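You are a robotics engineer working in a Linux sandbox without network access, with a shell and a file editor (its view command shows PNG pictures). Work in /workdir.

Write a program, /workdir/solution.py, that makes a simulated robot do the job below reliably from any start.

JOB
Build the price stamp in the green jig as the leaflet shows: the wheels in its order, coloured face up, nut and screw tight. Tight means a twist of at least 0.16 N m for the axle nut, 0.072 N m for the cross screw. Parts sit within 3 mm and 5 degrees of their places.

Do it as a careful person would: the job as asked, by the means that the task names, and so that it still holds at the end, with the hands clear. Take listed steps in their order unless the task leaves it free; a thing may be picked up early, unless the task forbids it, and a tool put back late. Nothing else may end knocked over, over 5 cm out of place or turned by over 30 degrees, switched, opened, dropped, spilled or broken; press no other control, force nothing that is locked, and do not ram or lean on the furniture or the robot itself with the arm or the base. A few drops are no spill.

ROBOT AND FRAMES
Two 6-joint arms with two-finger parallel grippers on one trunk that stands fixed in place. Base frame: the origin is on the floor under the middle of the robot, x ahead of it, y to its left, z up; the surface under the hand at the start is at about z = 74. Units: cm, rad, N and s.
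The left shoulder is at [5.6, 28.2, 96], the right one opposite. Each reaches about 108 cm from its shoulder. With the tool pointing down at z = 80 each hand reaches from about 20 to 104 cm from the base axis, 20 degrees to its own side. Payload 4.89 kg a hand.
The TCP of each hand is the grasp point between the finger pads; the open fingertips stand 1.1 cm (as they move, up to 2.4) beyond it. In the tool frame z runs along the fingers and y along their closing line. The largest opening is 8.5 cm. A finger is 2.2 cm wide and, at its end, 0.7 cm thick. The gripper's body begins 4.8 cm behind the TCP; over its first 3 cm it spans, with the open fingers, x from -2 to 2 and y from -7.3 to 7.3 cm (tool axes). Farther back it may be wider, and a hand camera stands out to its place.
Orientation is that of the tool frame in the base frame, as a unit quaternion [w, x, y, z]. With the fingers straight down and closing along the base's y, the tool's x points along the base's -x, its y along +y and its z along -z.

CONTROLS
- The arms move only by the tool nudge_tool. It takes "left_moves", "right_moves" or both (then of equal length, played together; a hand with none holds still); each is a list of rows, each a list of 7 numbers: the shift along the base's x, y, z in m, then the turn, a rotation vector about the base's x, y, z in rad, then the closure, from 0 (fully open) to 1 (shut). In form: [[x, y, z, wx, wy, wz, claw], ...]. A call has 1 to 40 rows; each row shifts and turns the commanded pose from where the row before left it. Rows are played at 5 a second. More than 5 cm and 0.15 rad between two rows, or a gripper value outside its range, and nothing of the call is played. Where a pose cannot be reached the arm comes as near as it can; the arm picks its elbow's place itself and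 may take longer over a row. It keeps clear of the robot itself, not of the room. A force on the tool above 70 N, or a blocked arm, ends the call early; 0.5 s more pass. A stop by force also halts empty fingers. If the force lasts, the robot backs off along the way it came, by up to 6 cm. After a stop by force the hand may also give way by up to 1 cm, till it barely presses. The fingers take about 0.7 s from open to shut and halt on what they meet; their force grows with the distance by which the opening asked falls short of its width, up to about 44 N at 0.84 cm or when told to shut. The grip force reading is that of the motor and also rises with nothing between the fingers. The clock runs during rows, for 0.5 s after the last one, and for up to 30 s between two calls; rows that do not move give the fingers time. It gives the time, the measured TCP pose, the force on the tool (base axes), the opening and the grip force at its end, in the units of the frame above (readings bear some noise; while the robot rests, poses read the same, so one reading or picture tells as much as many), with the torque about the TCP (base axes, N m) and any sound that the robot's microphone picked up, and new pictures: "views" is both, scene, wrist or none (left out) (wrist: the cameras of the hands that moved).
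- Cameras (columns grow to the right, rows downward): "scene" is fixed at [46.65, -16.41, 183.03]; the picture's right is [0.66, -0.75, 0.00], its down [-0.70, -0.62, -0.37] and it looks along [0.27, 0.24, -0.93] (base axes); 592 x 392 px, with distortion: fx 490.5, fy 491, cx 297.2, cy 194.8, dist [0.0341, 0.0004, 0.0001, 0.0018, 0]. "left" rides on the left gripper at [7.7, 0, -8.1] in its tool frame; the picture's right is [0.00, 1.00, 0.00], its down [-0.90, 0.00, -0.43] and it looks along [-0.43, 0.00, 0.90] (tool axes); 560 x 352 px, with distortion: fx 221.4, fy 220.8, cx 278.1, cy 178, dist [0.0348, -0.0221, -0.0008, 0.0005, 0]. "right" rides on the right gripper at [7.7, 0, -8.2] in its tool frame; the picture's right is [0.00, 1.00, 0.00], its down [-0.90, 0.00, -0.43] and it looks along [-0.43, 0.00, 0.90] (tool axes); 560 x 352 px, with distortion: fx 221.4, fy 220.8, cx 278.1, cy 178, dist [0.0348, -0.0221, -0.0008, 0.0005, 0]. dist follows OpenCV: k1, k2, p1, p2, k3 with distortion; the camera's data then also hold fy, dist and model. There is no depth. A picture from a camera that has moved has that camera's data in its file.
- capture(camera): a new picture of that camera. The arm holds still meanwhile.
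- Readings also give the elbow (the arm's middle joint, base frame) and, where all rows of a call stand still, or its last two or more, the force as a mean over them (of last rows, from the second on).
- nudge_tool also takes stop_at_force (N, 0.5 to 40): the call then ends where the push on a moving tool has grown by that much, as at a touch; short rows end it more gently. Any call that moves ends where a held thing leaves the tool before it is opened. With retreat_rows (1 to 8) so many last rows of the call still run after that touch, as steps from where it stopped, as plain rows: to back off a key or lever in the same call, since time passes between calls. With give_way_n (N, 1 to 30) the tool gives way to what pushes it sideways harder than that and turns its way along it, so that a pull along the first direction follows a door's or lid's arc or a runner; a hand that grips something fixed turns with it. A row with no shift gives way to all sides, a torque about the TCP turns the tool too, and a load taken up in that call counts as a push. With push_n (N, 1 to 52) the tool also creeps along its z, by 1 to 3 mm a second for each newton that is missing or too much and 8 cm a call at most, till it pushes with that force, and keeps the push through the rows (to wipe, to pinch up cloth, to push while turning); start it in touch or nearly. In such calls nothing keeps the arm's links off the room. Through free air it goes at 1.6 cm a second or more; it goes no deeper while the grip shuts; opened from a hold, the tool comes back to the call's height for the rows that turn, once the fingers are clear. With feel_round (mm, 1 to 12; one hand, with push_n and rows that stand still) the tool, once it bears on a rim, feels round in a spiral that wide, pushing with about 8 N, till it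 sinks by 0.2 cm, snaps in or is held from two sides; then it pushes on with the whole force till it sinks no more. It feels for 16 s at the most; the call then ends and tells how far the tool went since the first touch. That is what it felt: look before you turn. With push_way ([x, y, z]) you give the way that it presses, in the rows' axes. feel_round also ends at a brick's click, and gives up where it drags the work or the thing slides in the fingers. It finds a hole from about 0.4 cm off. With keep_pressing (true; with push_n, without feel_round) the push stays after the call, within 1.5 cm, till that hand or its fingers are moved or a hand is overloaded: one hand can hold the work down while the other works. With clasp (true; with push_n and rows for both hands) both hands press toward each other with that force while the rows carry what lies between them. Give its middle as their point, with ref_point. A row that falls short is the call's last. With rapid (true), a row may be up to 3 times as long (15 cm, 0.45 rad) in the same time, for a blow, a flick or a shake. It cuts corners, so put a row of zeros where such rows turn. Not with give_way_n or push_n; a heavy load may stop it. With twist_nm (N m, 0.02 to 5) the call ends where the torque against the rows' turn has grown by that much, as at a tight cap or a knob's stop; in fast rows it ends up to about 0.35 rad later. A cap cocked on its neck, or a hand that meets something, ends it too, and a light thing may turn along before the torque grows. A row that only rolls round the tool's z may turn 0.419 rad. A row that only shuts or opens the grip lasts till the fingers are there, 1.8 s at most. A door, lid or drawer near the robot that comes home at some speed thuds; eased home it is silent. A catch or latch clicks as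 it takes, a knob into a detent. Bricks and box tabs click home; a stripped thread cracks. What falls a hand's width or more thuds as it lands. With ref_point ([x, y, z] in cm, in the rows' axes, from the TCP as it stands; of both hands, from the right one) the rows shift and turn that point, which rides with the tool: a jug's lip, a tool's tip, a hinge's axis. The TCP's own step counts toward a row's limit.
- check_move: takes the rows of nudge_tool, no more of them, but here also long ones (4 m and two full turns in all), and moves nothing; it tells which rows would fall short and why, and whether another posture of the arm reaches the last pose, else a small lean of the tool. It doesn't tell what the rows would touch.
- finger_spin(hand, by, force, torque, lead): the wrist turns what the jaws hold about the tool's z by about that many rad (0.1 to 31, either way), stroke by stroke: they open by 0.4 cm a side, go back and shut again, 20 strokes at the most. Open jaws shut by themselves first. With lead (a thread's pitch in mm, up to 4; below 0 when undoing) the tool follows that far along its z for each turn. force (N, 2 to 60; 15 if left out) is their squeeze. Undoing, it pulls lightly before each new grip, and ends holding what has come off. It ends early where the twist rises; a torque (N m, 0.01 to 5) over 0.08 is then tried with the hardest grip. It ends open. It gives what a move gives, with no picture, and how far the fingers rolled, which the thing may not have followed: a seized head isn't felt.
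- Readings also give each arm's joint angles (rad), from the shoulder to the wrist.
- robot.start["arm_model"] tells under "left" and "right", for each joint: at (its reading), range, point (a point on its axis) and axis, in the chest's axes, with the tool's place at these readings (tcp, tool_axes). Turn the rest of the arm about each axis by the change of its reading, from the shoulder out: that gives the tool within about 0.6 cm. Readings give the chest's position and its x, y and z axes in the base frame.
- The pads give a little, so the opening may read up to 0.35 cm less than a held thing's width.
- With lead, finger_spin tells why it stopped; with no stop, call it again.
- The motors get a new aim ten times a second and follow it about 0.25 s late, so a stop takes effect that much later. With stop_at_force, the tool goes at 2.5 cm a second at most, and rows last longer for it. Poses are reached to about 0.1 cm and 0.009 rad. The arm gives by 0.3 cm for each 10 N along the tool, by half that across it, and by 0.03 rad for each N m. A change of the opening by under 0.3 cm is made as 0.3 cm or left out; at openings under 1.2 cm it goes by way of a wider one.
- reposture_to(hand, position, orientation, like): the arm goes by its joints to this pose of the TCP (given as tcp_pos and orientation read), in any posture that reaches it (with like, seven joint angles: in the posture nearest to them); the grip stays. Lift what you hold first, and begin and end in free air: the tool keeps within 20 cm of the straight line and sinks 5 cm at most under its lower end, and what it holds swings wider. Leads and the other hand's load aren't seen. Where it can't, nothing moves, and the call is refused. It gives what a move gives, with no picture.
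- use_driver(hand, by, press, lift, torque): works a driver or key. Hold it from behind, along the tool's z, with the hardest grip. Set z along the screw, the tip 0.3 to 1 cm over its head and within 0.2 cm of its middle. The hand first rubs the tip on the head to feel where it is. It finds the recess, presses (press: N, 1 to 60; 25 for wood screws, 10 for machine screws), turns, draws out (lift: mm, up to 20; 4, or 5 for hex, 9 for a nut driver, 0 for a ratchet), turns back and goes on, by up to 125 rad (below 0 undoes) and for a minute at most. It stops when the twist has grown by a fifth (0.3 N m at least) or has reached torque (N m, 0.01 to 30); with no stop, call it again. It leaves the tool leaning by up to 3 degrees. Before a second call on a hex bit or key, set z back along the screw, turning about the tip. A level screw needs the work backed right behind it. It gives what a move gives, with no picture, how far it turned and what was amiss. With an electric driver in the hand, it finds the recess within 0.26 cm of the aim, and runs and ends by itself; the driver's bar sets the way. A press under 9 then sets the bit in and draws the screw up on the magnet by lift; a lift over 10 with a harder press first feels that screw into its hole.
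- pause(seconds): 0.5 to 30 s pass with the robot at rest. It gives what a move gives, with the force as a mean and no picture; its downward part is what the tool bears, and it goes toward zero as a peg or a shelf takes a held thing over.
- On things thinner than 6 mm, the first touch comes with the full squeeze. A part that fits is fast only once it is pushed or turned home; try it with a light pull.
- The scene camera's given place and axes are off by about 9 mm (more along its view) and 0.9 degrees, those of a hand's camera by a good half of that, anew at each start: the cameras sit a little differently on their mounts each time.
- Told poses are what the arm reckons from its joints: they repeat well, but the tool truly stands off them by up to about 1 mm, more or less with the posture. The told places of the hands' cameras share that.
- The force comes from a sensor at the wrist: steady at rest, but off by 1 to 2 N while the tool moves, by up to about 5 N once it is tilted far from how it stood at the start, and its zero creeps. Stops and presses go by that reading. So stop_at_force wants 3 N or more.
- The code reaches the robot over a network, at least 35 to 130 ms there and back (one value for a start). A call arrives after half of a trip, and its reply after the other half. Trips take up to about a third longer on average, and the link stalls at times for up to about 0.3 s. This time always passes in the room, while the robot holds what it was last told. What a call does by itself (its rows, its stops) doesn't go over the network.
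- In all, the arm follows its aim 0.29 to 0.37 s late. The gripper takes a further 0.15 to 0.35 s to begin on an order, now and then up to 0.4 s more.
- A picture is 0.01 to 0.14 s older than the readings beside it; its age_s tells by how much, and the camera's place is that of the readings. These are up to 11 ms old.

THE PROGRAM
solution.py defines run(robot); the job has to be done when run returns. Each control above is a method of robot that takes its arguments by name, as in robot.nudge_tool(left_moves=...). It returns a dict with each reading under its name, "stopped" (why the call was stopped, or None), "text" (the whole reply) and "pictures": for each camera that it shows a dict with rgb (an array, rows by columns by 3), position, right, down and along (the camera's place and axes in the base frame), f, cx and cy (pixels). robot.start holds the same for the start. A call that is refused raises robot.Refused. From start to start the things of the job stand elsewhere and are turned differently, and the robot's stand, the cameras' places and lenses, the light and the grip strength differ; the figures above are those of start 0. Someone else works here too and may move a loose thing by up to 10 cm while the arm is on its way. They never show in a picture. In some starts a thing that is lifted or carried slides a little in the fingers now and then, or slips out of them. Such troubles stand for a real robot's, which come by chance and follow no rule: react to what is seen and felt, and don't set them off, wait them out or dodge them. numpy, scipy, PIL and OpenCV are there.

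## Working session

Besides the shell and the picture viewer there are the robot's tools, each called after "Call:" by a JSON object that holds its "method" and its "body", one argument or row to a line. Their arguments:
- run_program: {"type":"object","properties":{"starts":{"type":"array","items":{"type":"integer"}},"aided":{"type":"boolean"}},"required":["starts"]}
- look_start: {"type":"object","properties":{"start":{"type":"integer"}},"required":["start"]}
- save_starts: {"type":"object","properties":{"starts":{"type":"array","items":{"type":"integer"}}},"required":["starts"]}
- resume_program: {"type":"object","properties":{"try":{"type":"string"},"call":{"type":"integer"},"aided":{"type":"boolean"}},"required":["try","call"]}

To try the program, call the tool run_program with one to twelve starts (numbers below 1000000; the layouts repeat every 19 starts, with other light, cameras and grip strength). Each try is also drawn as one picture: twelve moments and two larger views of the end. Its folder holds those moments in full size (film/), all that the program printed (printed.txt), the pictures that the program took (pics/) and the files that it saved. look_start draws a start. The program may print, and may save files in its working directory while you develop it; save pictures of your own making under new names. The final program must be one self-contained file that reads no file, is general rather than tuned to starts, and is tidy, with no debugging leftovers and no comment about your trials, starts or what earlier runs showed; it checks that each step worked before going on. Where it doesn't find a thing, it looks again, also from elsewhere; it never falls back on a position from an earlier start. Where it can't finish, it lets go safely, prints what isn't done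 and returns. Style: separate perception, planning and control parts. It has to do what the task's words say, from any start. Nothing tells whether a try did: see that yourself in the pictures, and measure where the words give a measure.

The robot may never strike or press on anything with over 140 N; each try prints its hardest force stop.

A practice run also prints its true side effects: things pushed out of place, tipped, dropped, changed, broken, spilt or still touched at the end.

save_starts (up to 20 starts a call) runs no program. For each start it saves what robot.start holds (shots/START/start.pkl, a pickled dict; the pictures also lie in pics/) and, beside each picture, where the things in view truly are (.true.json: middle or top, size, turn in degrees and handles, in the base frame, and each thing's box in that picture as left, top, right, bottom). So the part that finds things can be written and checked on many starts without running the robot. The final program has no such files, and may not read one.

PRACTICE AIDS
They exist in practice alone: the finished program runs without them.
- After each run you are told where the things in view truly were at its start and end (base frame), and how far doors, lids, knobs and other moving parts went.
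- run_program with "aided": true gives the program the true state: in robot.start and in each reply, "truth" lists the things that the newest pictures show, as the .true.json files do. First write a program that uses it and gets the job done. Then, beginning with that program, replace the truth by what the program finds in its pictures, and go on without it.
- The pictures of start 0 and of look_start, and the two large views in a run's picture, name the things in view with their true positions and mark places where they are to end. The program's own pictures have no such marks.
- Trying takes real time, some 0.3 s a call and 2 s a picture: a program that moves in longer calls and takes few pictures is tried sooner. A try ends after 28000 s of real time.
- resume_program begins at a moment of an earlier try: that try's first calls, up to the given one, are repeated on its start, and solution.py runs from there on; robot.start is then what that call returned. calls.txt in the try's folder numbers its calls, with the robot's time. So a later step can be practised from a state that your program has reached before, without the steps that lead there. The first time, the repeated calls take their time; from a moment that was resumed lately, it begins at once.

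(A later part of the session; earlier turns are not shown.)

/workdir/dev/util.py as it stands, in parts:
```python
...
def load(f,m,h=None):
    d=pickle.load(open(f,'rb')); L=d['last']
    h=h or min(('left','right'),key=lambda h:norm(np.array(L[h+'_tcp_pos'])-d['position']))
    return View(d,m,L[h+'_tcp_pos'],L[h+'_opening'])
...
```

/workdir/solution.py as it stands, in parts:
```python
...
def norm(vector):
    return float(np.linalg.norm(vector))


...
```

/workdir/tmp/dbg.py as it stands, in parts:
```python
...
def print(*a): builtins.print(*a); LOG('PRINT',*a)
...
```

Call:
{"method": "run_program", "body": {
  "starts": [142,143,144,145,146,147,148,149,150,152]
}}

```text
start 142: the program ran to its end; ended at 2324 s after 989 calls; force stops 0; side effects: none; picture: runs/054_start142/film.png
truly, at the start (base frame, cm): axle plate middle [83.9, -8.2, 78.2], turned 59.0 degrees; handle block middle [82.4, 4.0, 76.5], turned -121.0 degrees; cover plate middle [67.3, -21.0, 75.5], turned -90.0 degrees; type wheel middle [74.3, 20.4, 74.9], turned 97.0 degrees; spacer middle [81.4, 34.2, 75.5], turned -90.0 degrees; type wheel middle [52.4, 30.1, 74.4], turned -61.0 degrees; spacer middle [81.4, 28.4, 75.5], turned -90.0 degrees; type wheel middle [62.6, -9.5, 74.4], turned -109.0 degrees; spacer middle [81.4, 22.6, 75.5], turned -90.0 degrees; type wheel middle [58.0, 5.0, 74.4], turned -134.0 degrees; spacer middle [81.4, 16.8, 75.5], turned -90.0 degrees; type wheel middle [76.4, 45.8, 74.4], turned 40.0 degrees; axle nut middle [94.5, -41.4, 74.7], turned 101.0 degrees; cross screw middle [87.4, -15.3, 74.4], turned 75.0 degrees; stubby screwdriver middle [67.3, -32.5, 76.1], turned -90.0 degrees; frame tray middle [73.8, -27.5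, 75.1], turned -90.0 degrees
truly, at the end (base frame, cm): axle plate middle [74.8, 1.2, 79.2], turned -91.0 degrees; handle block middle [74.8, -3.9, 78.5], turned -90.0 degrees; cover plate middle [74.7, 1.2, 81.8], turned -91.0 degrees; type wheel middle [74.9, 3.5, 75.8], turned -51.0 degrees; type wheel middle [74.8, 3.5, 78.4], turned -148.0 degrees; type wheel middle [74.8, 3.4, 77.1], turned 161.0 degrees; type wheel middle [74.8, 3.5, 81.0], turned -162.0 degrees; type wheel middle [74.8, 3.4, 79.7], turned -125.0 degrees; axle nut middle [74.8, 3.5, 82.7], turned 104.0 degrees; cross screw middle [74.8, -0.8, 81.5], turned -141.0 degrees; stubby screwdriver middle [67.4, -32.5, 76.1], turned -91.0 degrees; frame tray middle [73.8, -27.5, 75.1], turned -90.0 degrees; type wheel tray middle [73.8, 25.5, 74.8], turned -90.0 degrees; letter s block middle [67.0, -57.9, 75.7], turned -94.0 degrees
cross screw: it slipped out of the fingers; trying again
screwdriver: it has shifted in the fingers; trying again
The stamp is built.

start 143: the program ran to its end; ended at 1695 s after 742 calls; force stops 0; side effects: none; picture: runs/054_start143/film.png
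truly, at the start (base frame, cm): axle plate middle [47.9, 4.4, 78.2], turned -94.0 degrees; handle block middle [44.6, -15.6, 76.9], turned -11.0 degrees; cover plate middle [52.3, -15.6, 75.5], turned -80.0 degrees; type wheel middle [55.1, 13.8, 74.4], turned -114.0 degrees; spacer middle [65.1, 43.6, 75.5], turned -111.0 degrees; type wheel middle [45.5, 30.5, 74.9], turned 114.0 degrees; spacer middle [63.1, 38.1, 75.5], turned -111.0 degrees; type wheel middle [52.4, 47.7, 74.9], turned 151.0 degrees; spacer middle [61.0, 32.7, 75.5], turned -111.0 degrees; type wheel middle [56.5, 2.5, 74.4], turned 137.0 degrees; spacer middle [59.0, 27.3, 75.5], turned -111.0 degrees; type wheel middle [54.8, 37.3, 74.9], turned 84.0 degrees; axle nut middle [81.9, -25.2, 74.7], turned 148.0 degrees; cross screw middle [57.0, -19.3, 74.8], turned -168.0 degrees; type wheel tray middle [54.9, 38.1, 74.8], turned -111.0 degrees; stubby screwdriver middle [54.3, -26.9, 76.1], turned -80.0 degrees
truly, at the end (base frame, cm): axle plate middle [64.8, 11.2, 79.2], turned -90.0 degrees; handle block middle [64.8, 6.1, 78.5], turned -91.0 degrees; cover plate middle [64.8, 11.2, 81.8], turned -89.0 degrees; type wheel middle [64.8, 13.5, 75.8], turned -143.0 degrees; type wheel middle [64.9, 13.5, 77.1], turned -43.0 degrees; type wheel middle [64.8, 13.5, 78.4], turned -36.0 degrees; type wheel middle [64.8, 13.5, 79.7], turned 49.0 degrees; type wheel middle [64.8, 13.5, 81.0], turned -48.0 degrees; axle nut middle [64.8, 13.5, 82.7], turned 172.0 degrees; cross screw middle [64.9, 9.2, 81.5], turned -138.0 degrees; stubby screwdriver middle [54.6, -26.9, 76.1], turned -81.0 degrees; type wheel tray middle [54.9, 38.1, 74.8], turned -111.0 degrees; letter s block middle [57.0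, -47.9, 75.7], turned -94.0 degrees; frame tray middle [59.9, -20.9, 75.1], turned -80.0 degrees; letter y block middle [57.0, -53.3, 75.7], turned -90.0 degrees; letter t block middle [63.8, -47.9, 75.7], turned -86.0 degrees
The stamp is built.

start 144: the program ran to its end; ended at 1757 s after 762 calls; force stops 0; side effects: none; picture: runs/054_start144/film.png
truly, at the start (base frame, cm): axle plate middle [50.7, 3.7, 78.2], turned -177.0 degrees; handle block middle [76.9, 13.8, 76.8], turned 129.0 degrees; cover plate middle [53.2, -9.4, 75.5], turned -86.0 degrees; type wheel middle [61.8, 61.0, 74.4], turned 57.0 degrees; spacer middle [75.2, 49.7, 75.5], turned -89.0 degrees; type wheel middle [59.6, 20.5, 74.4], turned 173.0 degrees; spacer middle [75.3, 43.9, 75.5], turned -89.0 degrees; type wheel middle [67.5, 40.7, 74.9], turned 166.0 degrees; spacer middle [75.4, 38.1, 75.5], turned -89.0 degrees; type wheel middle [48.2, 15.8, 74.4], turned 123.0 degrees; spacer middle [75.6, 32.3, 75.5], turned -89.0 degrees; type wheel middle [96.0, 47.0, 74.4], turned -153.0 degrees; axle nut middle [65.4, 2.8, 74.7], turned 153.0 degrees; cross screw middle [69.9, -23.9, 74.8], turned -48.0 degrees; type wheel tray middle [67.8, 40.8, 74.8], turned -89.0 degrees; frame tray middle [60.1, -15.4, 75.1], turned -86.0 degrees
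truly, at the end (base frame, cm): axle plate middle [69.8, 16.3, 79.2], turned -90.0 degrees; handle block middle [69.8, 11.1, 78.5], turned -90.0 degrees; cover plate middle [69.8, 16.3, 81.8], turned -90.0 degrees; type wheel middle [69.8, 18.6, 75.8], turned -99.0 degrees; type wheel middle [69.8, 18.5, 77.1], turned 129.0 degrees; type wheel middle [69.8, 18.5, 78.4], turned 37.0 degrees; type wheel middle [69.8, 18.6, 79.7], turned 92.0 degrees; type wheel middle [69.8, 18.6, 81.0], turned 29.0 degrees; axle nut middle [69.8, 18.6, 82.7], turned -117.0 degrees; cross screw middle [69.9, 14.3, 81.5], turned -94.0 degrees; stubby screwdriver middle [54.1, -20.8, 76.1], turned -88.0 degrees; letter s block middle [62.0, -42.9, 75.7], turned -94.0 degrees; letter y block middle [62.0, -48.3, 75.7], turned -90.0 degrees; frame tray middle [60.1, -15.5, 75.1], turned -86.0 degrees; type wheel tray middle [67.8, 40.8, 74.8], turned -89.0 degrees; letter t block middle [68.8, -42.9, 75.7], turned -86.0 degrees
The stamp is built.

start 145: the program ran to its end; ended at 1987 s after 827 calls; force stops 0; side effects: none; picture: runs/054_start145/film.png
truly, at the start (base frame, cm): axle plate middle [79.8, -11.0, 78.2], turned 10.0 degrees; handle block middle [70.6, -3.1, 76.5], turned 75.0 degrees; cover plate middle [69.3, -20.9, 75.5], turned -85.0 degrees; type wheel middle [106.3, 31.4, 74.4], turned -37.0 degrees; spacer middle [75.8, 37.7, 75.5], turned -91.0 degrees; type wheel middle [93.1, 45.2, 74.4], turned -168.0 degrees; spacer middle [75.7, 31.9, 75.5], turned -91.0 degrees; type wheel middle [68.9, 11.4, 74.4], turned -3.0 degrees; spacer middle [75.6, 26.1, 75.5], turned -91.0 degrees; type wheel middle [89.4, 33.9, 74.4], turned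 69.0 degrees; spacer middle [75.5, 20.3, 75.5], turned -91.0 degrees; type wheel middle [87.9, 16.7, 74.4], turned 54.0 degrees; axle nut middle [93.8, -26.8, 74.7], turned -26.0 degrees; cross screw middle [79.8, -36.4, 74.9], turned -107.0 degrees; type wheel tray middle [68.0, 29.1, 74.8], turned -91.0 degrees; stubby screwdriver middle [70.3, -32.3, 76.1], turned -85.0 degrees
truly, at the end (base frame, cm): axle plate middle [79.8, 6.2, 79.2], turned -90.0 degrees; handle block middle [79.9, 1.0, 78.5], turned -89.0 degrees; cover plate middle [79.8, 6.2, 81.8], turned -90.0 degrees; type wheel middle [79.9, 8.4, 75.8], turned 166.0 degrees; type wheel middle [79.8, 8.5, 78.4], turned 54.0 degrees; type wheel middle [79.8, 8.4, 77.1], turned -153.0 degrees; type wheel middle [79.8, 8.5, 81.0], turned -28.0 degrees; type wheel middle [79.8, 8.5, 79.7], turned -38.0 degrees; axle nut middle [79.8, 8.5, 82.7], turned -130.0 degrees; cross screw middle [79.9, 4.2, 81.5], turned -122.0 degrees; stubby screwdriver middle [70.0, -32.3, 76.1], turned -87.0 degrees; type wheel tray middle [68.0, 29.1, 74.8], turned -91.0 degrees; frame tray middle [76.3, -26.7, 75.1], turned -85.0 degrees; letter s block middle [72.0, -52.9, 75.7], turned -94.0 degrees
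axle plate: it slipped out of the fingers; trying again
red wheel: it slipped out of the fingers; trying again
screwdriver: it slipped out of the fingers; trying again
The stamp is built.

start 146: the program ran to its end; ended at 1818 s after 803 calls; force stops 0; side effects: none; picture: runs/054_start146/film.png
truly, at the start (base frame, cm): axle plate middle [52.0, -3.0, 78.2], turned -74.0 degrees; handle block middle [83.6, -33.5, 76.5], turned -152.0 degrees; cover plate middle [54.9, -20.6, 75.5], turned -75.0 degrees; type wheel middle [73.0, 12.8, 74.4], turned -12.0 degrees; spacer middle [73.4, 40.9, 75.5], turned -94.0 degrees; type wheel middle [55.5, 13.6, 74.4], turned 49.0 degrees; spacer middle [72.9, 35.1, 75.5], turned -94.0 degrees; type wheel middle [47.7, 43.1, 74.4], turned -52.0 degrees; spacer middle [72.5, 29.3, 75.5], turned -94.0 degrees; type wheel middle [72.3, -0.6, 74.4], turned -157.0 degrees; spacer middle [72.1, 23.6, 75.5], turned -94.0 degrees; type wheel middle [43.4, 10.3, 74.4], turned -134.0 degrees; axle nut middle [60.6, -22.8, 75.2], turned -1.0 degrees; cross screw middle [65.6, -12.6, 74.8], turned 66.0 degrees; type wheel tray middle [65.2, 32.8, 74.8], turned -94.0 degrees; stubby screwdriver middle [58.0, -31.7, 76.1], turned -75.0 degrees
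truly, at the end (base frame, cm): axle plate middle [64.8, 6.2, 79.2], turned -90.0 degrees; handle block middle [64.8, 1.0, 78.5], turned -90.0 degrees; cover plate middle [64.8, 6.2, 81.8], turned -89.0 degrees; type wheel middle [64.8, 8.5, 75.8], turned -98.0 degrees; type wheel middle [64.8, 8.5, 77.1], turned -68.0 degrees; type wheel middle [64.8, 8.5, 78.4], turned -146.0 degrees; type wheel middle [64.8, 8.5, 81.0], turned 137.0 degrees; type wheel middle [64.8, 8.5, 79.7], turned 158.0 degrees; axle nut middle [64.8, 8.5, 82.7], turned 62.0 degrees; cross screw middle [64.8, 4.2, 81.5], turned -98.0 degrees; stubby screwdriver middle [58.2, -31.7, 76.1], turned -76.0 degrees; frame tray middle [62.9, -25.1, 75.1], turned -75.0 degrees; type wheel tray middle [65.2, 32.8, 74.8], turned -94.0 degrees; letter s block middle [57.0, -52.9, 75.7], turned -94.0 degrees; letter y block middle [57.0, -58.3, 75.7], turned -90.0 degrees; letter t block middle [63.8, -52.9, 75.7], turned -86.0 degrees
The stamp is built.

start 147: the program ran to its end; ended at 1949 s after 852 calls; force stops 0; side effects: none; picture: runs/054_start147/film.png
truly, at the start (base frame, cm): axle plate middle [69.9, -29.6, 78.7], turned 66.0 degrees; handle block middle [70.7, -6.8, 76.5], turned -126.0 degrees; cover plate middle [62.3, -22.4, 75.5], turned -101.0 degrees; type wheel middle [65.2, 5.1, 74.4], turned 87.0 degrees; spacer middle [86.8, 31.6, 75.5], turned -89.0 degrees; type wheel middle [69.9, 44.4, 74.4], turned 145.0 degrees; spacer middle [86.9, 25.8, 75.5], turned -89.0 degrees; type wheel middle [105.0, 32.2, 74.4], turned 57.0 degrees; spacer middle [86.9, 20.0, 75.5], turned -89.0 degrees; type wheel middle [76.6, 13.2, 74.9], turned -32.0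 degrees; spacer middle [87.0, 14.2, 75.5], turned -89.0 degrees; type wheel middle [61.4, 13.6, 74.4], turned 72.0 degrees; axle nut middle [78.1, -27.1, 75.2], turned -84.0 degrees; cross screw middle [63.3, -40.1, 74.9], turned -122.0 degrees; type wheel tray middle [79.3, 22.8, 74.8], turned -89.0 degrees; stubby screwdriver middle [60.2, -33.7, 76.1], turned -101.0 degrees
truly, at the end (base frame, cm): axle plate middle [79.8, 1.2, 79.2], turned -90.0 degrees; handle block middle [79.9, -3.9, 78.5], turned -89.0 degrees; cover plate middle [79.8, 1.2, 81.8], turned -91.0 degrees; type wheel middle [79.8, 3.5, 75.8], turned -60.0 degrees; type wheel middle [79.8, 3.5, 77.1], turned -19.0 degrees; type wheel middle [79.8, 3.5, 78.4], turned -82.0 degrees; type wheel middle [79.9, 3.5, 79.7], turned 174.0 degrees; type wheel middle [79.8, 3.5, 81.0], turned -4.0 degrees; axle nut middle [79.8, 3.5, 82.7], turned -165.0 degrees; cross screw middle [79.8, -0.8, 81.5], turned 63.0 degrees; stubby screwdriver middle [60.1, -33.7, 76.1], turned -103.0 degrees; frame tray middle [67.3, -30.0, 75.1], turned -100.0 degrees
screwdriver: it slipped out of the fingers; trying again
The stamp is built.

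start 148: the program ran to its end; ended at 1688 s after 767 calls; force stops 0; side effects: none; picture: runs/054_start148/film.png
truly, at the start (base frame, cm): axle plate middle [56.7, -19.1, 78.2], turned -85.0 degrees; handle block middle [92.0, -28.4, 76.5], turned 63.0 degrees; cover plate middle [67.3, -16.0, 75.5], turned -90.0 degrees; type wheel middle [66.1, 33.7, 74.9], turned 105.0 degrees; spacer middle [82.6, 37.4, 75.5], turned -90.0 degrees; type wheel middle [85.6, 44.1, 74.4], turned -95.0 degrees; spacer middle [82.6, 31.6, 75.5], turned -90.0 degrees; type wheel middle [55.5, 28.3, 74.4], turned 93.0 degrees; spacer middle [82.6, 25.8, 75.5], turned -90.0 degrees; type wheel middle [51.5, 18.0, 74.4], turned 125.0 degrees; spacer middle [82.7, 20.0, 75.5], turned -90.0 degrees; type wheel middle [66.5, 11.5, 74.4], turned -166.0 degrees; axle nut middle [84.3, 2.7, 74.7], turned -57.0 degrees; cross screw middle [67.8, 0.3, 74.4], turned -51.0 degrees; type wheel tray middle [75.0, 28.7, 74.8], turned -90.0 degrees; stubby screwdriver middle [67.3, -27.5, 76.1], turned -90.0 degrees
truly, at the end (base frame, cm): axle plate middle [74.8, 6.2, 79.2], turned -90.0 degrees; handle block middle [74.8, 1.1, 78.5], turned -90.0 degrees; cover plate middle [74.8, 6.2, 81.8], turned -91.0 degrees; type wheel middle [74.9, 8.5, 75.8], turned 20.0 degrees; type wheel middle [74.8, 8.5, 78.4], turned 88.0 degrees; type wheel middle [74.8, 8.5, 77.1], turned 54.0 degrees; type wheel middle [74.8, 8.5, 79.7], turned 18.0 degrees; type wheel middle [74.8, 8.5, 81.0], turned 132.0 degrees; axle nut middle [74.8, 8.5, 82.7], turned -97.0 degrees; cross screw middle [74.8, 4.2, 81.5], turned -148.0 degrees; stubby screwdriver middle [67.4, -27.6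, 76.1], turned -91.0 degrees; letter s block middle [67.0, -52.9, 75.7], turned -94.0 degrees; frame tray middle [73.8, -22.5, 75.1], turned -90.0 degrees; type wheel tray middle [75.0, 28.7, 74.8], turned -90.0 degrees; letter y block middle [67.0, -58.3, 75.7], turned -90.0 degrees
The stamp is built.

start 149: the program ran to its end; ended at 1889 s after 783 calls; force stops 0; side effects: none; picture: runs/054_start149/film.png
truly, at the start (base frame, cm): axle plate middle [87.6, -28.0, 78.2], turned -86.0 degrees; handle block middle [60.7, -3.5, 76.5], turned -24.0 degrees; cover plate middle [63.8, -20.6, 75.5], turned -83.0 degrees; type wheel middle [51.9, 11.9, 74.4], turned -83.0 degrees; spacer middle [81.6, 40.4, 75.5], turned -88.0 degrees; type wheel middle [68.7, 22.8, 74.9], turned 81.0 degrees; spacer middle [81.8, 34.6, 75.5], turned -88.0 degrees; type wheel middle [57.0, 36.3, 74.4], turned -44.0 degrees; spacer middle [82.1, 28.8, 75.5], turned -88.0 degrees; type wheel middle [83.8, 12.9, 74.4], turned 62.0 degrees; spacer middle [82.3, 23.0, 75.5], turned -88.0 degrees; type wheel middle [97.1, 35.8, 74.4], turned -153.0 degrees; axle nut middle [84.8, -7.9, 74.7], turned 152.0 degrees; cross screw middle [67.4, -21.8, 74.9], turned 74.0 degrees; type wheel tray middle [74.3, 31.4, 74.8], turned -88.0 degrees; stubby screwdriver middle [65.3, -32.0, 76.1], turned -83.0 degrees
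truly, at the end (base frame, cm): axle plate middle [74.8, 6.2, 79.2], turned -90.0 degrees; handle block middle [74.9, 1.0, 78.5], turned -90.0 degrees; cover plate middle [74.8, 6.2, 81.8], turned -90.0 degrees; type wheel middle [74.8, 8.5, 75.8], turned -148.0 degrees; type wheel middle [74.8, 8.5, 77.1], turned -62.0 degrees; type wheel middle [74.8, 8.5, 78.4], turned -117.0 degrees; type wheel middle [74.8, 8.4, 79.7], turned 67.0 degrees; type wheel middle [74.8, 8.5, 81.0], turned 60.0 degrees; axle nut middle [74.8, 8.5, 82.7], turned -179.0 degrees; cross screw middle [74.9, 4.2, 81.5], turned -107.0 degrees; stubby screwdriver middle [65.2, -32.0, 75.4], turned -80.0 degrees; frame tray middle [71.1, -26.2, 75.1], turned -82.0 degrees; letter s block middle [67.0, -52.9, 75.7], turned -94.0 degrees; type wheel tray middle [74.3, 31.4, 74.8], turned -88.0 degrees; letter y block middle [67.0, -58.3, 75.7], turned -90.0 degrees
screwdriver: it has shifted in the fingers; trying again
The stamp is built.

start 150: the program ran to its end; ended at 1710 s after 713 calls; force stops 0; side effects: none; picture: runs/054_start150/film.png
truly, at the start (base frame, cm): axle plate middle [55.8, -24.2, 78.7], turned 119.0 degrees; handle block middle [69.8, -25.0, 76.7], turned -133.0 degrees; cover plate middle [47.2, -19.0, 75.5], turned -69.0 degrees; type wheel middle [60.3, 18.7, 74.9], turned 147.0 degrees; spacer middle [76.4, 34.2, 75.5], turned -90.0 degrees; type wheel middle [66.7, 43.0, 74.4], turned -179.0 degrees; spacer middle [76.4, 28.4, 75.5], turned -90.0 degrees; type wheel middle [77.9, -9.2, 74.4], turned -81.0 degrees; spacer middle [76.4, 22.6, 75.5], turned -90.0 degrees; type wheel middle [88.2, 37.1, 74.4], turned 30.0 degrees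; spacer middle [76.4, 16.8, 75.5], turned -90.0 degrees; type wheel middle [39.6, 19.7, 74.4], turned 70.0 degrees; axle nut middle [59.5, -13.1, 75.2], turned -70.0 degrees; cross screw middle [77.1, -49.0, 74.3], turned -81.0 degrees; frame tray middle [55.6, -22.7, 75.1], turned -69.0 degrees; stubby screwdriver middle [51.4, -29.7, 76.1], turned -69.0 degrees
truly, at the end (base frame, cm): axle plate middle [69.8, 1.2, 79.2], turned -90.0 degrees; handle block middle [69.9, -3.9, 78.5], turned -89.0 degrees; cover plate middle [69.8, 1.2, 81.8], turned -91.0 degrees; type wheel middle [69.8, 3.5, 75.8], turned 67.0 degrees; type wheel middle [69.8, 3.5, 78.4], turned 23.0 degrees; type wheel middle [69.8, 3.5, 77.1], turned 156.0 degrees; type wheel middle [69.8, 3.5, 81.0], turned -47.0 degrees; type wheel middle [69.8, 3.5, 79.7], turned -19.0 degrees; axle nut middle [69.8, 3.5, 82.7], turned -101.0 degrees; cross screw middle [69.8, -0.8, 81.5], turned -158.0 degrees; stubby screwdriver middle [51.6, -29.7, 76.1], turned -70.0 degrees; frame tray middle [55.6, -22.7, 75.1], turned -69.0 degrees; type wheel tray middle [68.8, 25.5, 74.8], turned -90.0 degrees; letter s block middle [62.0, -57.9, 75.7], turned -94.0 degrees; letter y block middle [62.0, -63.3, 75.7], turned -90.0 degrees
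The stamp is built.

start 152: the program ran to its end; ended at 1792 s after 765 calls; force stops 0; side effects: none; picture: runs/054_start152/film.png
truly, at the start (base frame, cm): axle plate middle [66.3, 1.4, 78.2], turned 71.0 degrees; handle block middle [78.2, -40.8, 76.5], turned 143.0 degrees; cover plate middle [72.3, -16.0, 75.5], turned -90.0 degrees; type wheel middle [54.4, 20.3, 74.4], turned -22.0 degrees; spacer middle [86.4, 39.2, 75.5], turned -90.0 degrees; type wheel middle [86.4, 13.9, 74.4], turned -33.0 degrees; spacer middle [86.4, 33.4, 75.5], turned -90.0 degrees; type wheel middle [64.8, 10.4, 74.4], turned -62.0 degrees; spacer middle [86.4, 27.6, 75.5], turned -90.0 degrees; type wheel middle [75.6, 25.6, 74.9], turned 166.0 degrees; spacer middle [86.4, 21.8, 75.5], turned -90.0 degrees; type wheel middle [77.1, 38.5, 74.9], turned -127.0 degrees; axle nut middle [98.8, -22.4, 74.7], turned 62.0 degrees; cross screw middle [78.6, -8.4, 74.3], turned -65.0 degrees; type wheel tray middle [78.8, 30.5, 74.8], turned -90.0 degrees; stubby screwdriver middle [72.3, -27.5, 76.1], turned -90.0 degrees
truly, at the end (base frame, cm): axle plate middle [79.8, 6.2, 79.2], turned -90.0 degrees; handle block middle [79.9, 1.1, 78.5], turned -89.0 degrees; cover plate middle [79.8, 6.2, 81.8], turned -90.0 degrees; type wheel middle [79.8, 8.5, 75.8], turned -139.0 degrees; type wheel middle [79.8, 8.5, 77.1], turned -35.0 degrees; type wheel middle [79.8, 8.5, 78.4], turned -132.0 degrees; type wheel middle [79.8, 8.5, 81.0], turned 38.0 degrees; type wheel middle [79.8, 8.5, 79.7], turned -158.0 degrees; axle nut middle [79.8, 8.5, 82.7], turned 0.0 degrees; cross screw middle [79.9, 4.2, 81.5], turned -126.0 degrees; stubby screwdriver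 middle [72.4, -27.6, 76.1], turned -92.0 degrees; letter s block middle [72.0, -52.9, 75.7], turned -94.0 degrees
The stamp is built.
```

```bash
cd /workdir; cmp solution.py tmp/solution_054.py && cmp solution.py runs/054_start149/solution.py && echo same; ls runs/054_start149/film; ls runs/054_start149/pics/*.png | tail -14 | xargs -n1 basename | tr '\n' ' '; tail -45 runs/054_start149/calls.txt | tr '\n' ';'
```

```text
same
00_0s.png
01_53s.png
02_98s.png
03_167s.png
04_263s.png
05_424s.png
06_588s.png
07_812s.png
08_1052s.png
09_1346s.png
10_1602s.png
11_1889s.png
752_left.png 754_left.png 756_left.png 758_left.png 766_right.png 771_right.png 788_left.png 794_left.png 803_left.png 817_right.png 827_right.png 829_right.png 843_left.png 845_left.png 739 1798.8 s nudge_tool;740 1798.9 s capture;741 1800.6 s nudge_tool;742 1806.3 s nudge_tool;743 1809.4 s nudge_tool;744 1810.4 s nudge_tool;745 1811.5 s nudge_tool;746 1812.6 s nudge_tool;747 1813.6 s nudge_tool;748 1816.5 s nudge_tool;749 1818.2 s nudge_tool;750 1820.7 s nudge_tool;751 1823.2 s nudge_tool;752 1824.5 s nudge_tool;753 1826.3 s nudge_tool;754 1826.4 s capture;755 1829.0 s nudge_tool;756 1831.5 s nudge_tool;757 1834.7 s nudge_tool;758 1839.2 s nudge_tool;759 1840.9 s nudge_tool;760 1842.3 s nudge_tool;761 1844.0 s nudge_tool;762 1846.1 s nudge_tool;763 1848.8 s nudge_tool;764 1848.9 s capture;765 1852.0 s nudge_tool;766 1852.0 s capture;767 1855.4 s nudge_tool;768 1859.3 s nudge_tool;769 1860.6 s nudge_tool;770 1861.9 s nudge_tool;771 1864.6 s nudge_tool;772 1865.7 s nudge_tool;773 1869.0 s nudge_tool;774 1870.6 s nudge_tool;775 1872.3 s nudge_tool;776 1873.8 s nudge_tool;777 1875.3 s nudge_tool;778 1877.3 s nudge_tool;779 1882.0 s nudge_tool;780 1882.1 s capture;781 1885.2 s nudge_tool;782 1885.3 s capture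;783 1888.8 s nudge_tool;
```

View /workdir/runs/054_start149/film.png

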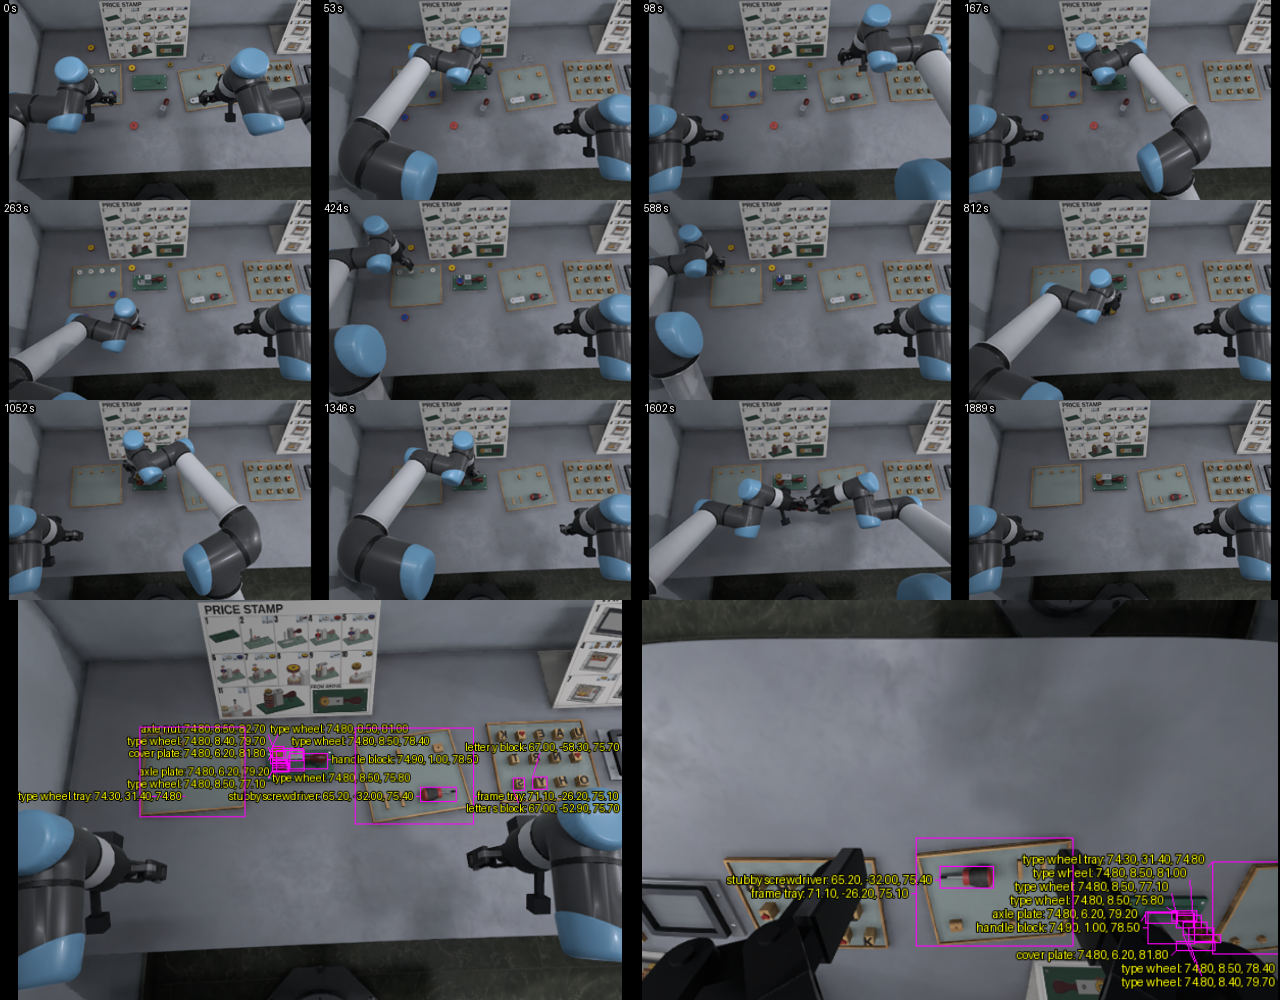

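```bash
cd /workdir; cat > tmp/t110.py <<'E'
import glob,json,cv2,numpy as np,os
ax={142:(74.8,3.5),143:(64.8,13.5),144:(69.8,18.5),145:(79.8,8.5),146:(64.8,8.5),147:(79.8,3.5),148:(74.8,8.5),149:(74.8,8.5),150:(69.8,3.5),152:(79.8,8.5)}
def crop(f,p,half,size,tag):
    d=json.load(open(f[:-4]+'.json')); q=np.array(p)-d['position']; z=q@d['along']
    if z<5: return None
    c=np.array([q@d['right'],q@d['down']])/z*d['f']+(d['cx'],d['cy'])
    if not(20<c[0]<540 and 20<c[1]<332): return None
    k=size/2/(half*d['f']/z); im=cv2.imread(f).astype(np.float32); im*=135/np.median(im[:230])
    im=cv2.warpAffine(im,np.array([[k,0,size/2-k*c[0]],[0,k,size/2-k*c[1]]]),(size,size),flags=cv2.INTER_CUBIC)
    im=np.ascontiguousarray(np.clip(im,0,255).astype(np.uint8)[::-1,::-1]); cv2.putText(im,tag,(3,14),0,.5,(0,255,255)); return im
ims=[]
for S,(x,y) in ax.items():
    f=sorted(glob.glob(f'runs/054_start{S}/pics/*_[lr]*t.png'),key=lambda f:int(os.path.basename(f).split('_')[0]))[-1]
    ims.append(crop(f,(x,y-3,80),9,300,str(S)))
top=np.vstack([np.hstack(ims[:5]),np.hstack(ims[5:])])
row=[]
for f in sorted(glob.glob('runs/054_start145/pics/*_[lr]*t.png'),key=lambda f:int(os.path.basename(f).split('_')[0])):
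    d=json.load(open(f[:-4]+'.json')); q=np.array((79.8,8.5,78))-d['position']; n=int(os.path.basename(f).split('_')[0])
    if 180<n<700 and q@d['along']/np.linalg.norm(q)>0.985 and np.linalg.norm(q)>17: row.append(crop(f,(79.8,8.5,78),6,150,str(n)))
row=[r for r in row if r is not None][::2][:20]; row+=[np.zeros((150,150,3),np.uint8)]*(20-len(row))
cv2.imwrite('tmp/a.png',np.vstack([top,np.hstack(row[:10]),np.hstack(row[10:])]))
E
python3 tmp/t110.py; grep -n "#" solution.py | grep -v "=====" | cut -c1-140
```

```text
23:# Geometry (cm, rad; poses are 4x4 matrices)
93:# Perception: cameras
177:# Perception: solid models and their outlines
306:# Perception: the things' models. Origins lie at the bottom, on the axis of the axle where
307:# a part has one, and x runs from the axle toward the handle.
331:# Attitudes in which a fall may leave a part
371:# The flat tops on which a part may come to rest after a fall
395:# Perception: fitting models to the edges in pictures
606:# Perception: finding things
610:# hue, its tolerance (degrees), and the least saturation
792:# Perception: the loose parts
802:    cue = None  # a tint that shows however the part lies
803:    upright = None  # for a thing that lies but is used standing: its standing model, in its lying frame
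1102:        # Whatever a rod longer than the screw fits into is ground, rim or tool.
1251:            # With its head toward the camera, this picture is no surer than those before the pick.
1306:# Planning: kinematics
1383:# Planning: keeping clear of things
1501:# Planning: where to look from
1536:# Planning: the steps of the job, and how to hold each part
1797:# Control: one arm
1945:# Control: looking round
1948:# Where each hand surveys from: offsets from the jig's middle, heading and tilt (degrees)
1952:# How the jig is viewed for calibration: heading, tilt, distance, and aim to the side
1963:        self.falls = {}  # for each kind, the pose in which such a part was lost last
2087:# Control: building the stamp
2091:# Where a part that has caught is tried next: rings of six spots
2104:        self.unchecked = None  # (arm, part, whether it was felt to go home) for a part that was set in last
2105:        self.missed = None  # the last part that did not show from just above it
```

View /workdir/tmp/a.png

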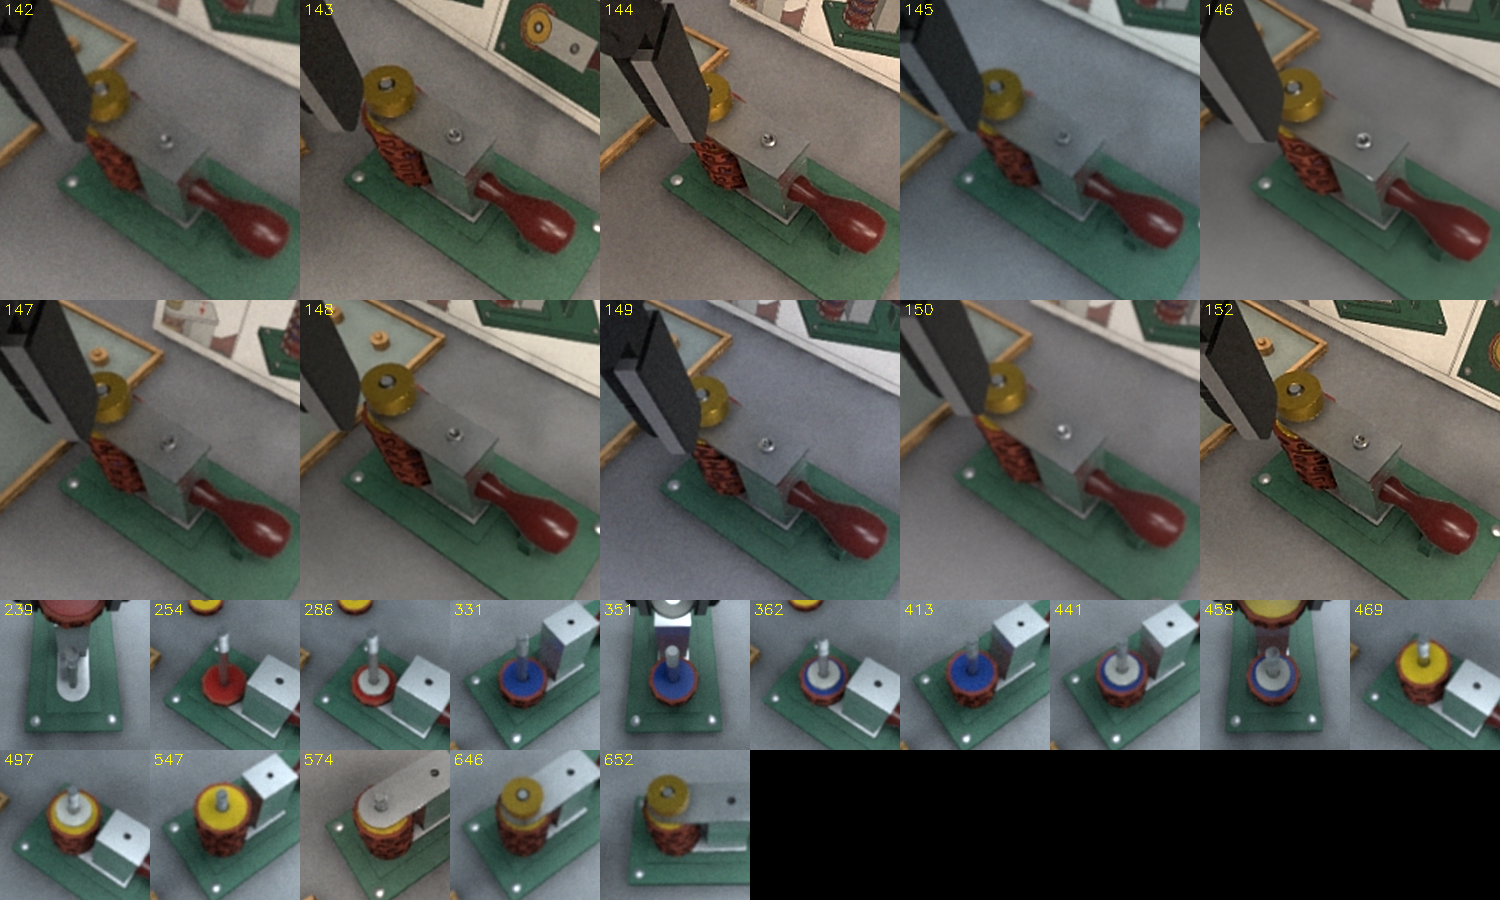

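```bash
cd /workdir && cmp solution.py tmp/solution_054.py && echo "identical to tested build" && python3 -c "import ast;ast.parse(open('solution.py').read());print('parses')" && wc -l solution.py && grep -nE "open\(|pickle|truth|imwrite|np\.save|np\.load" solution.py | head
```

```text
identical to tested build
parses
2470 solution.py
```

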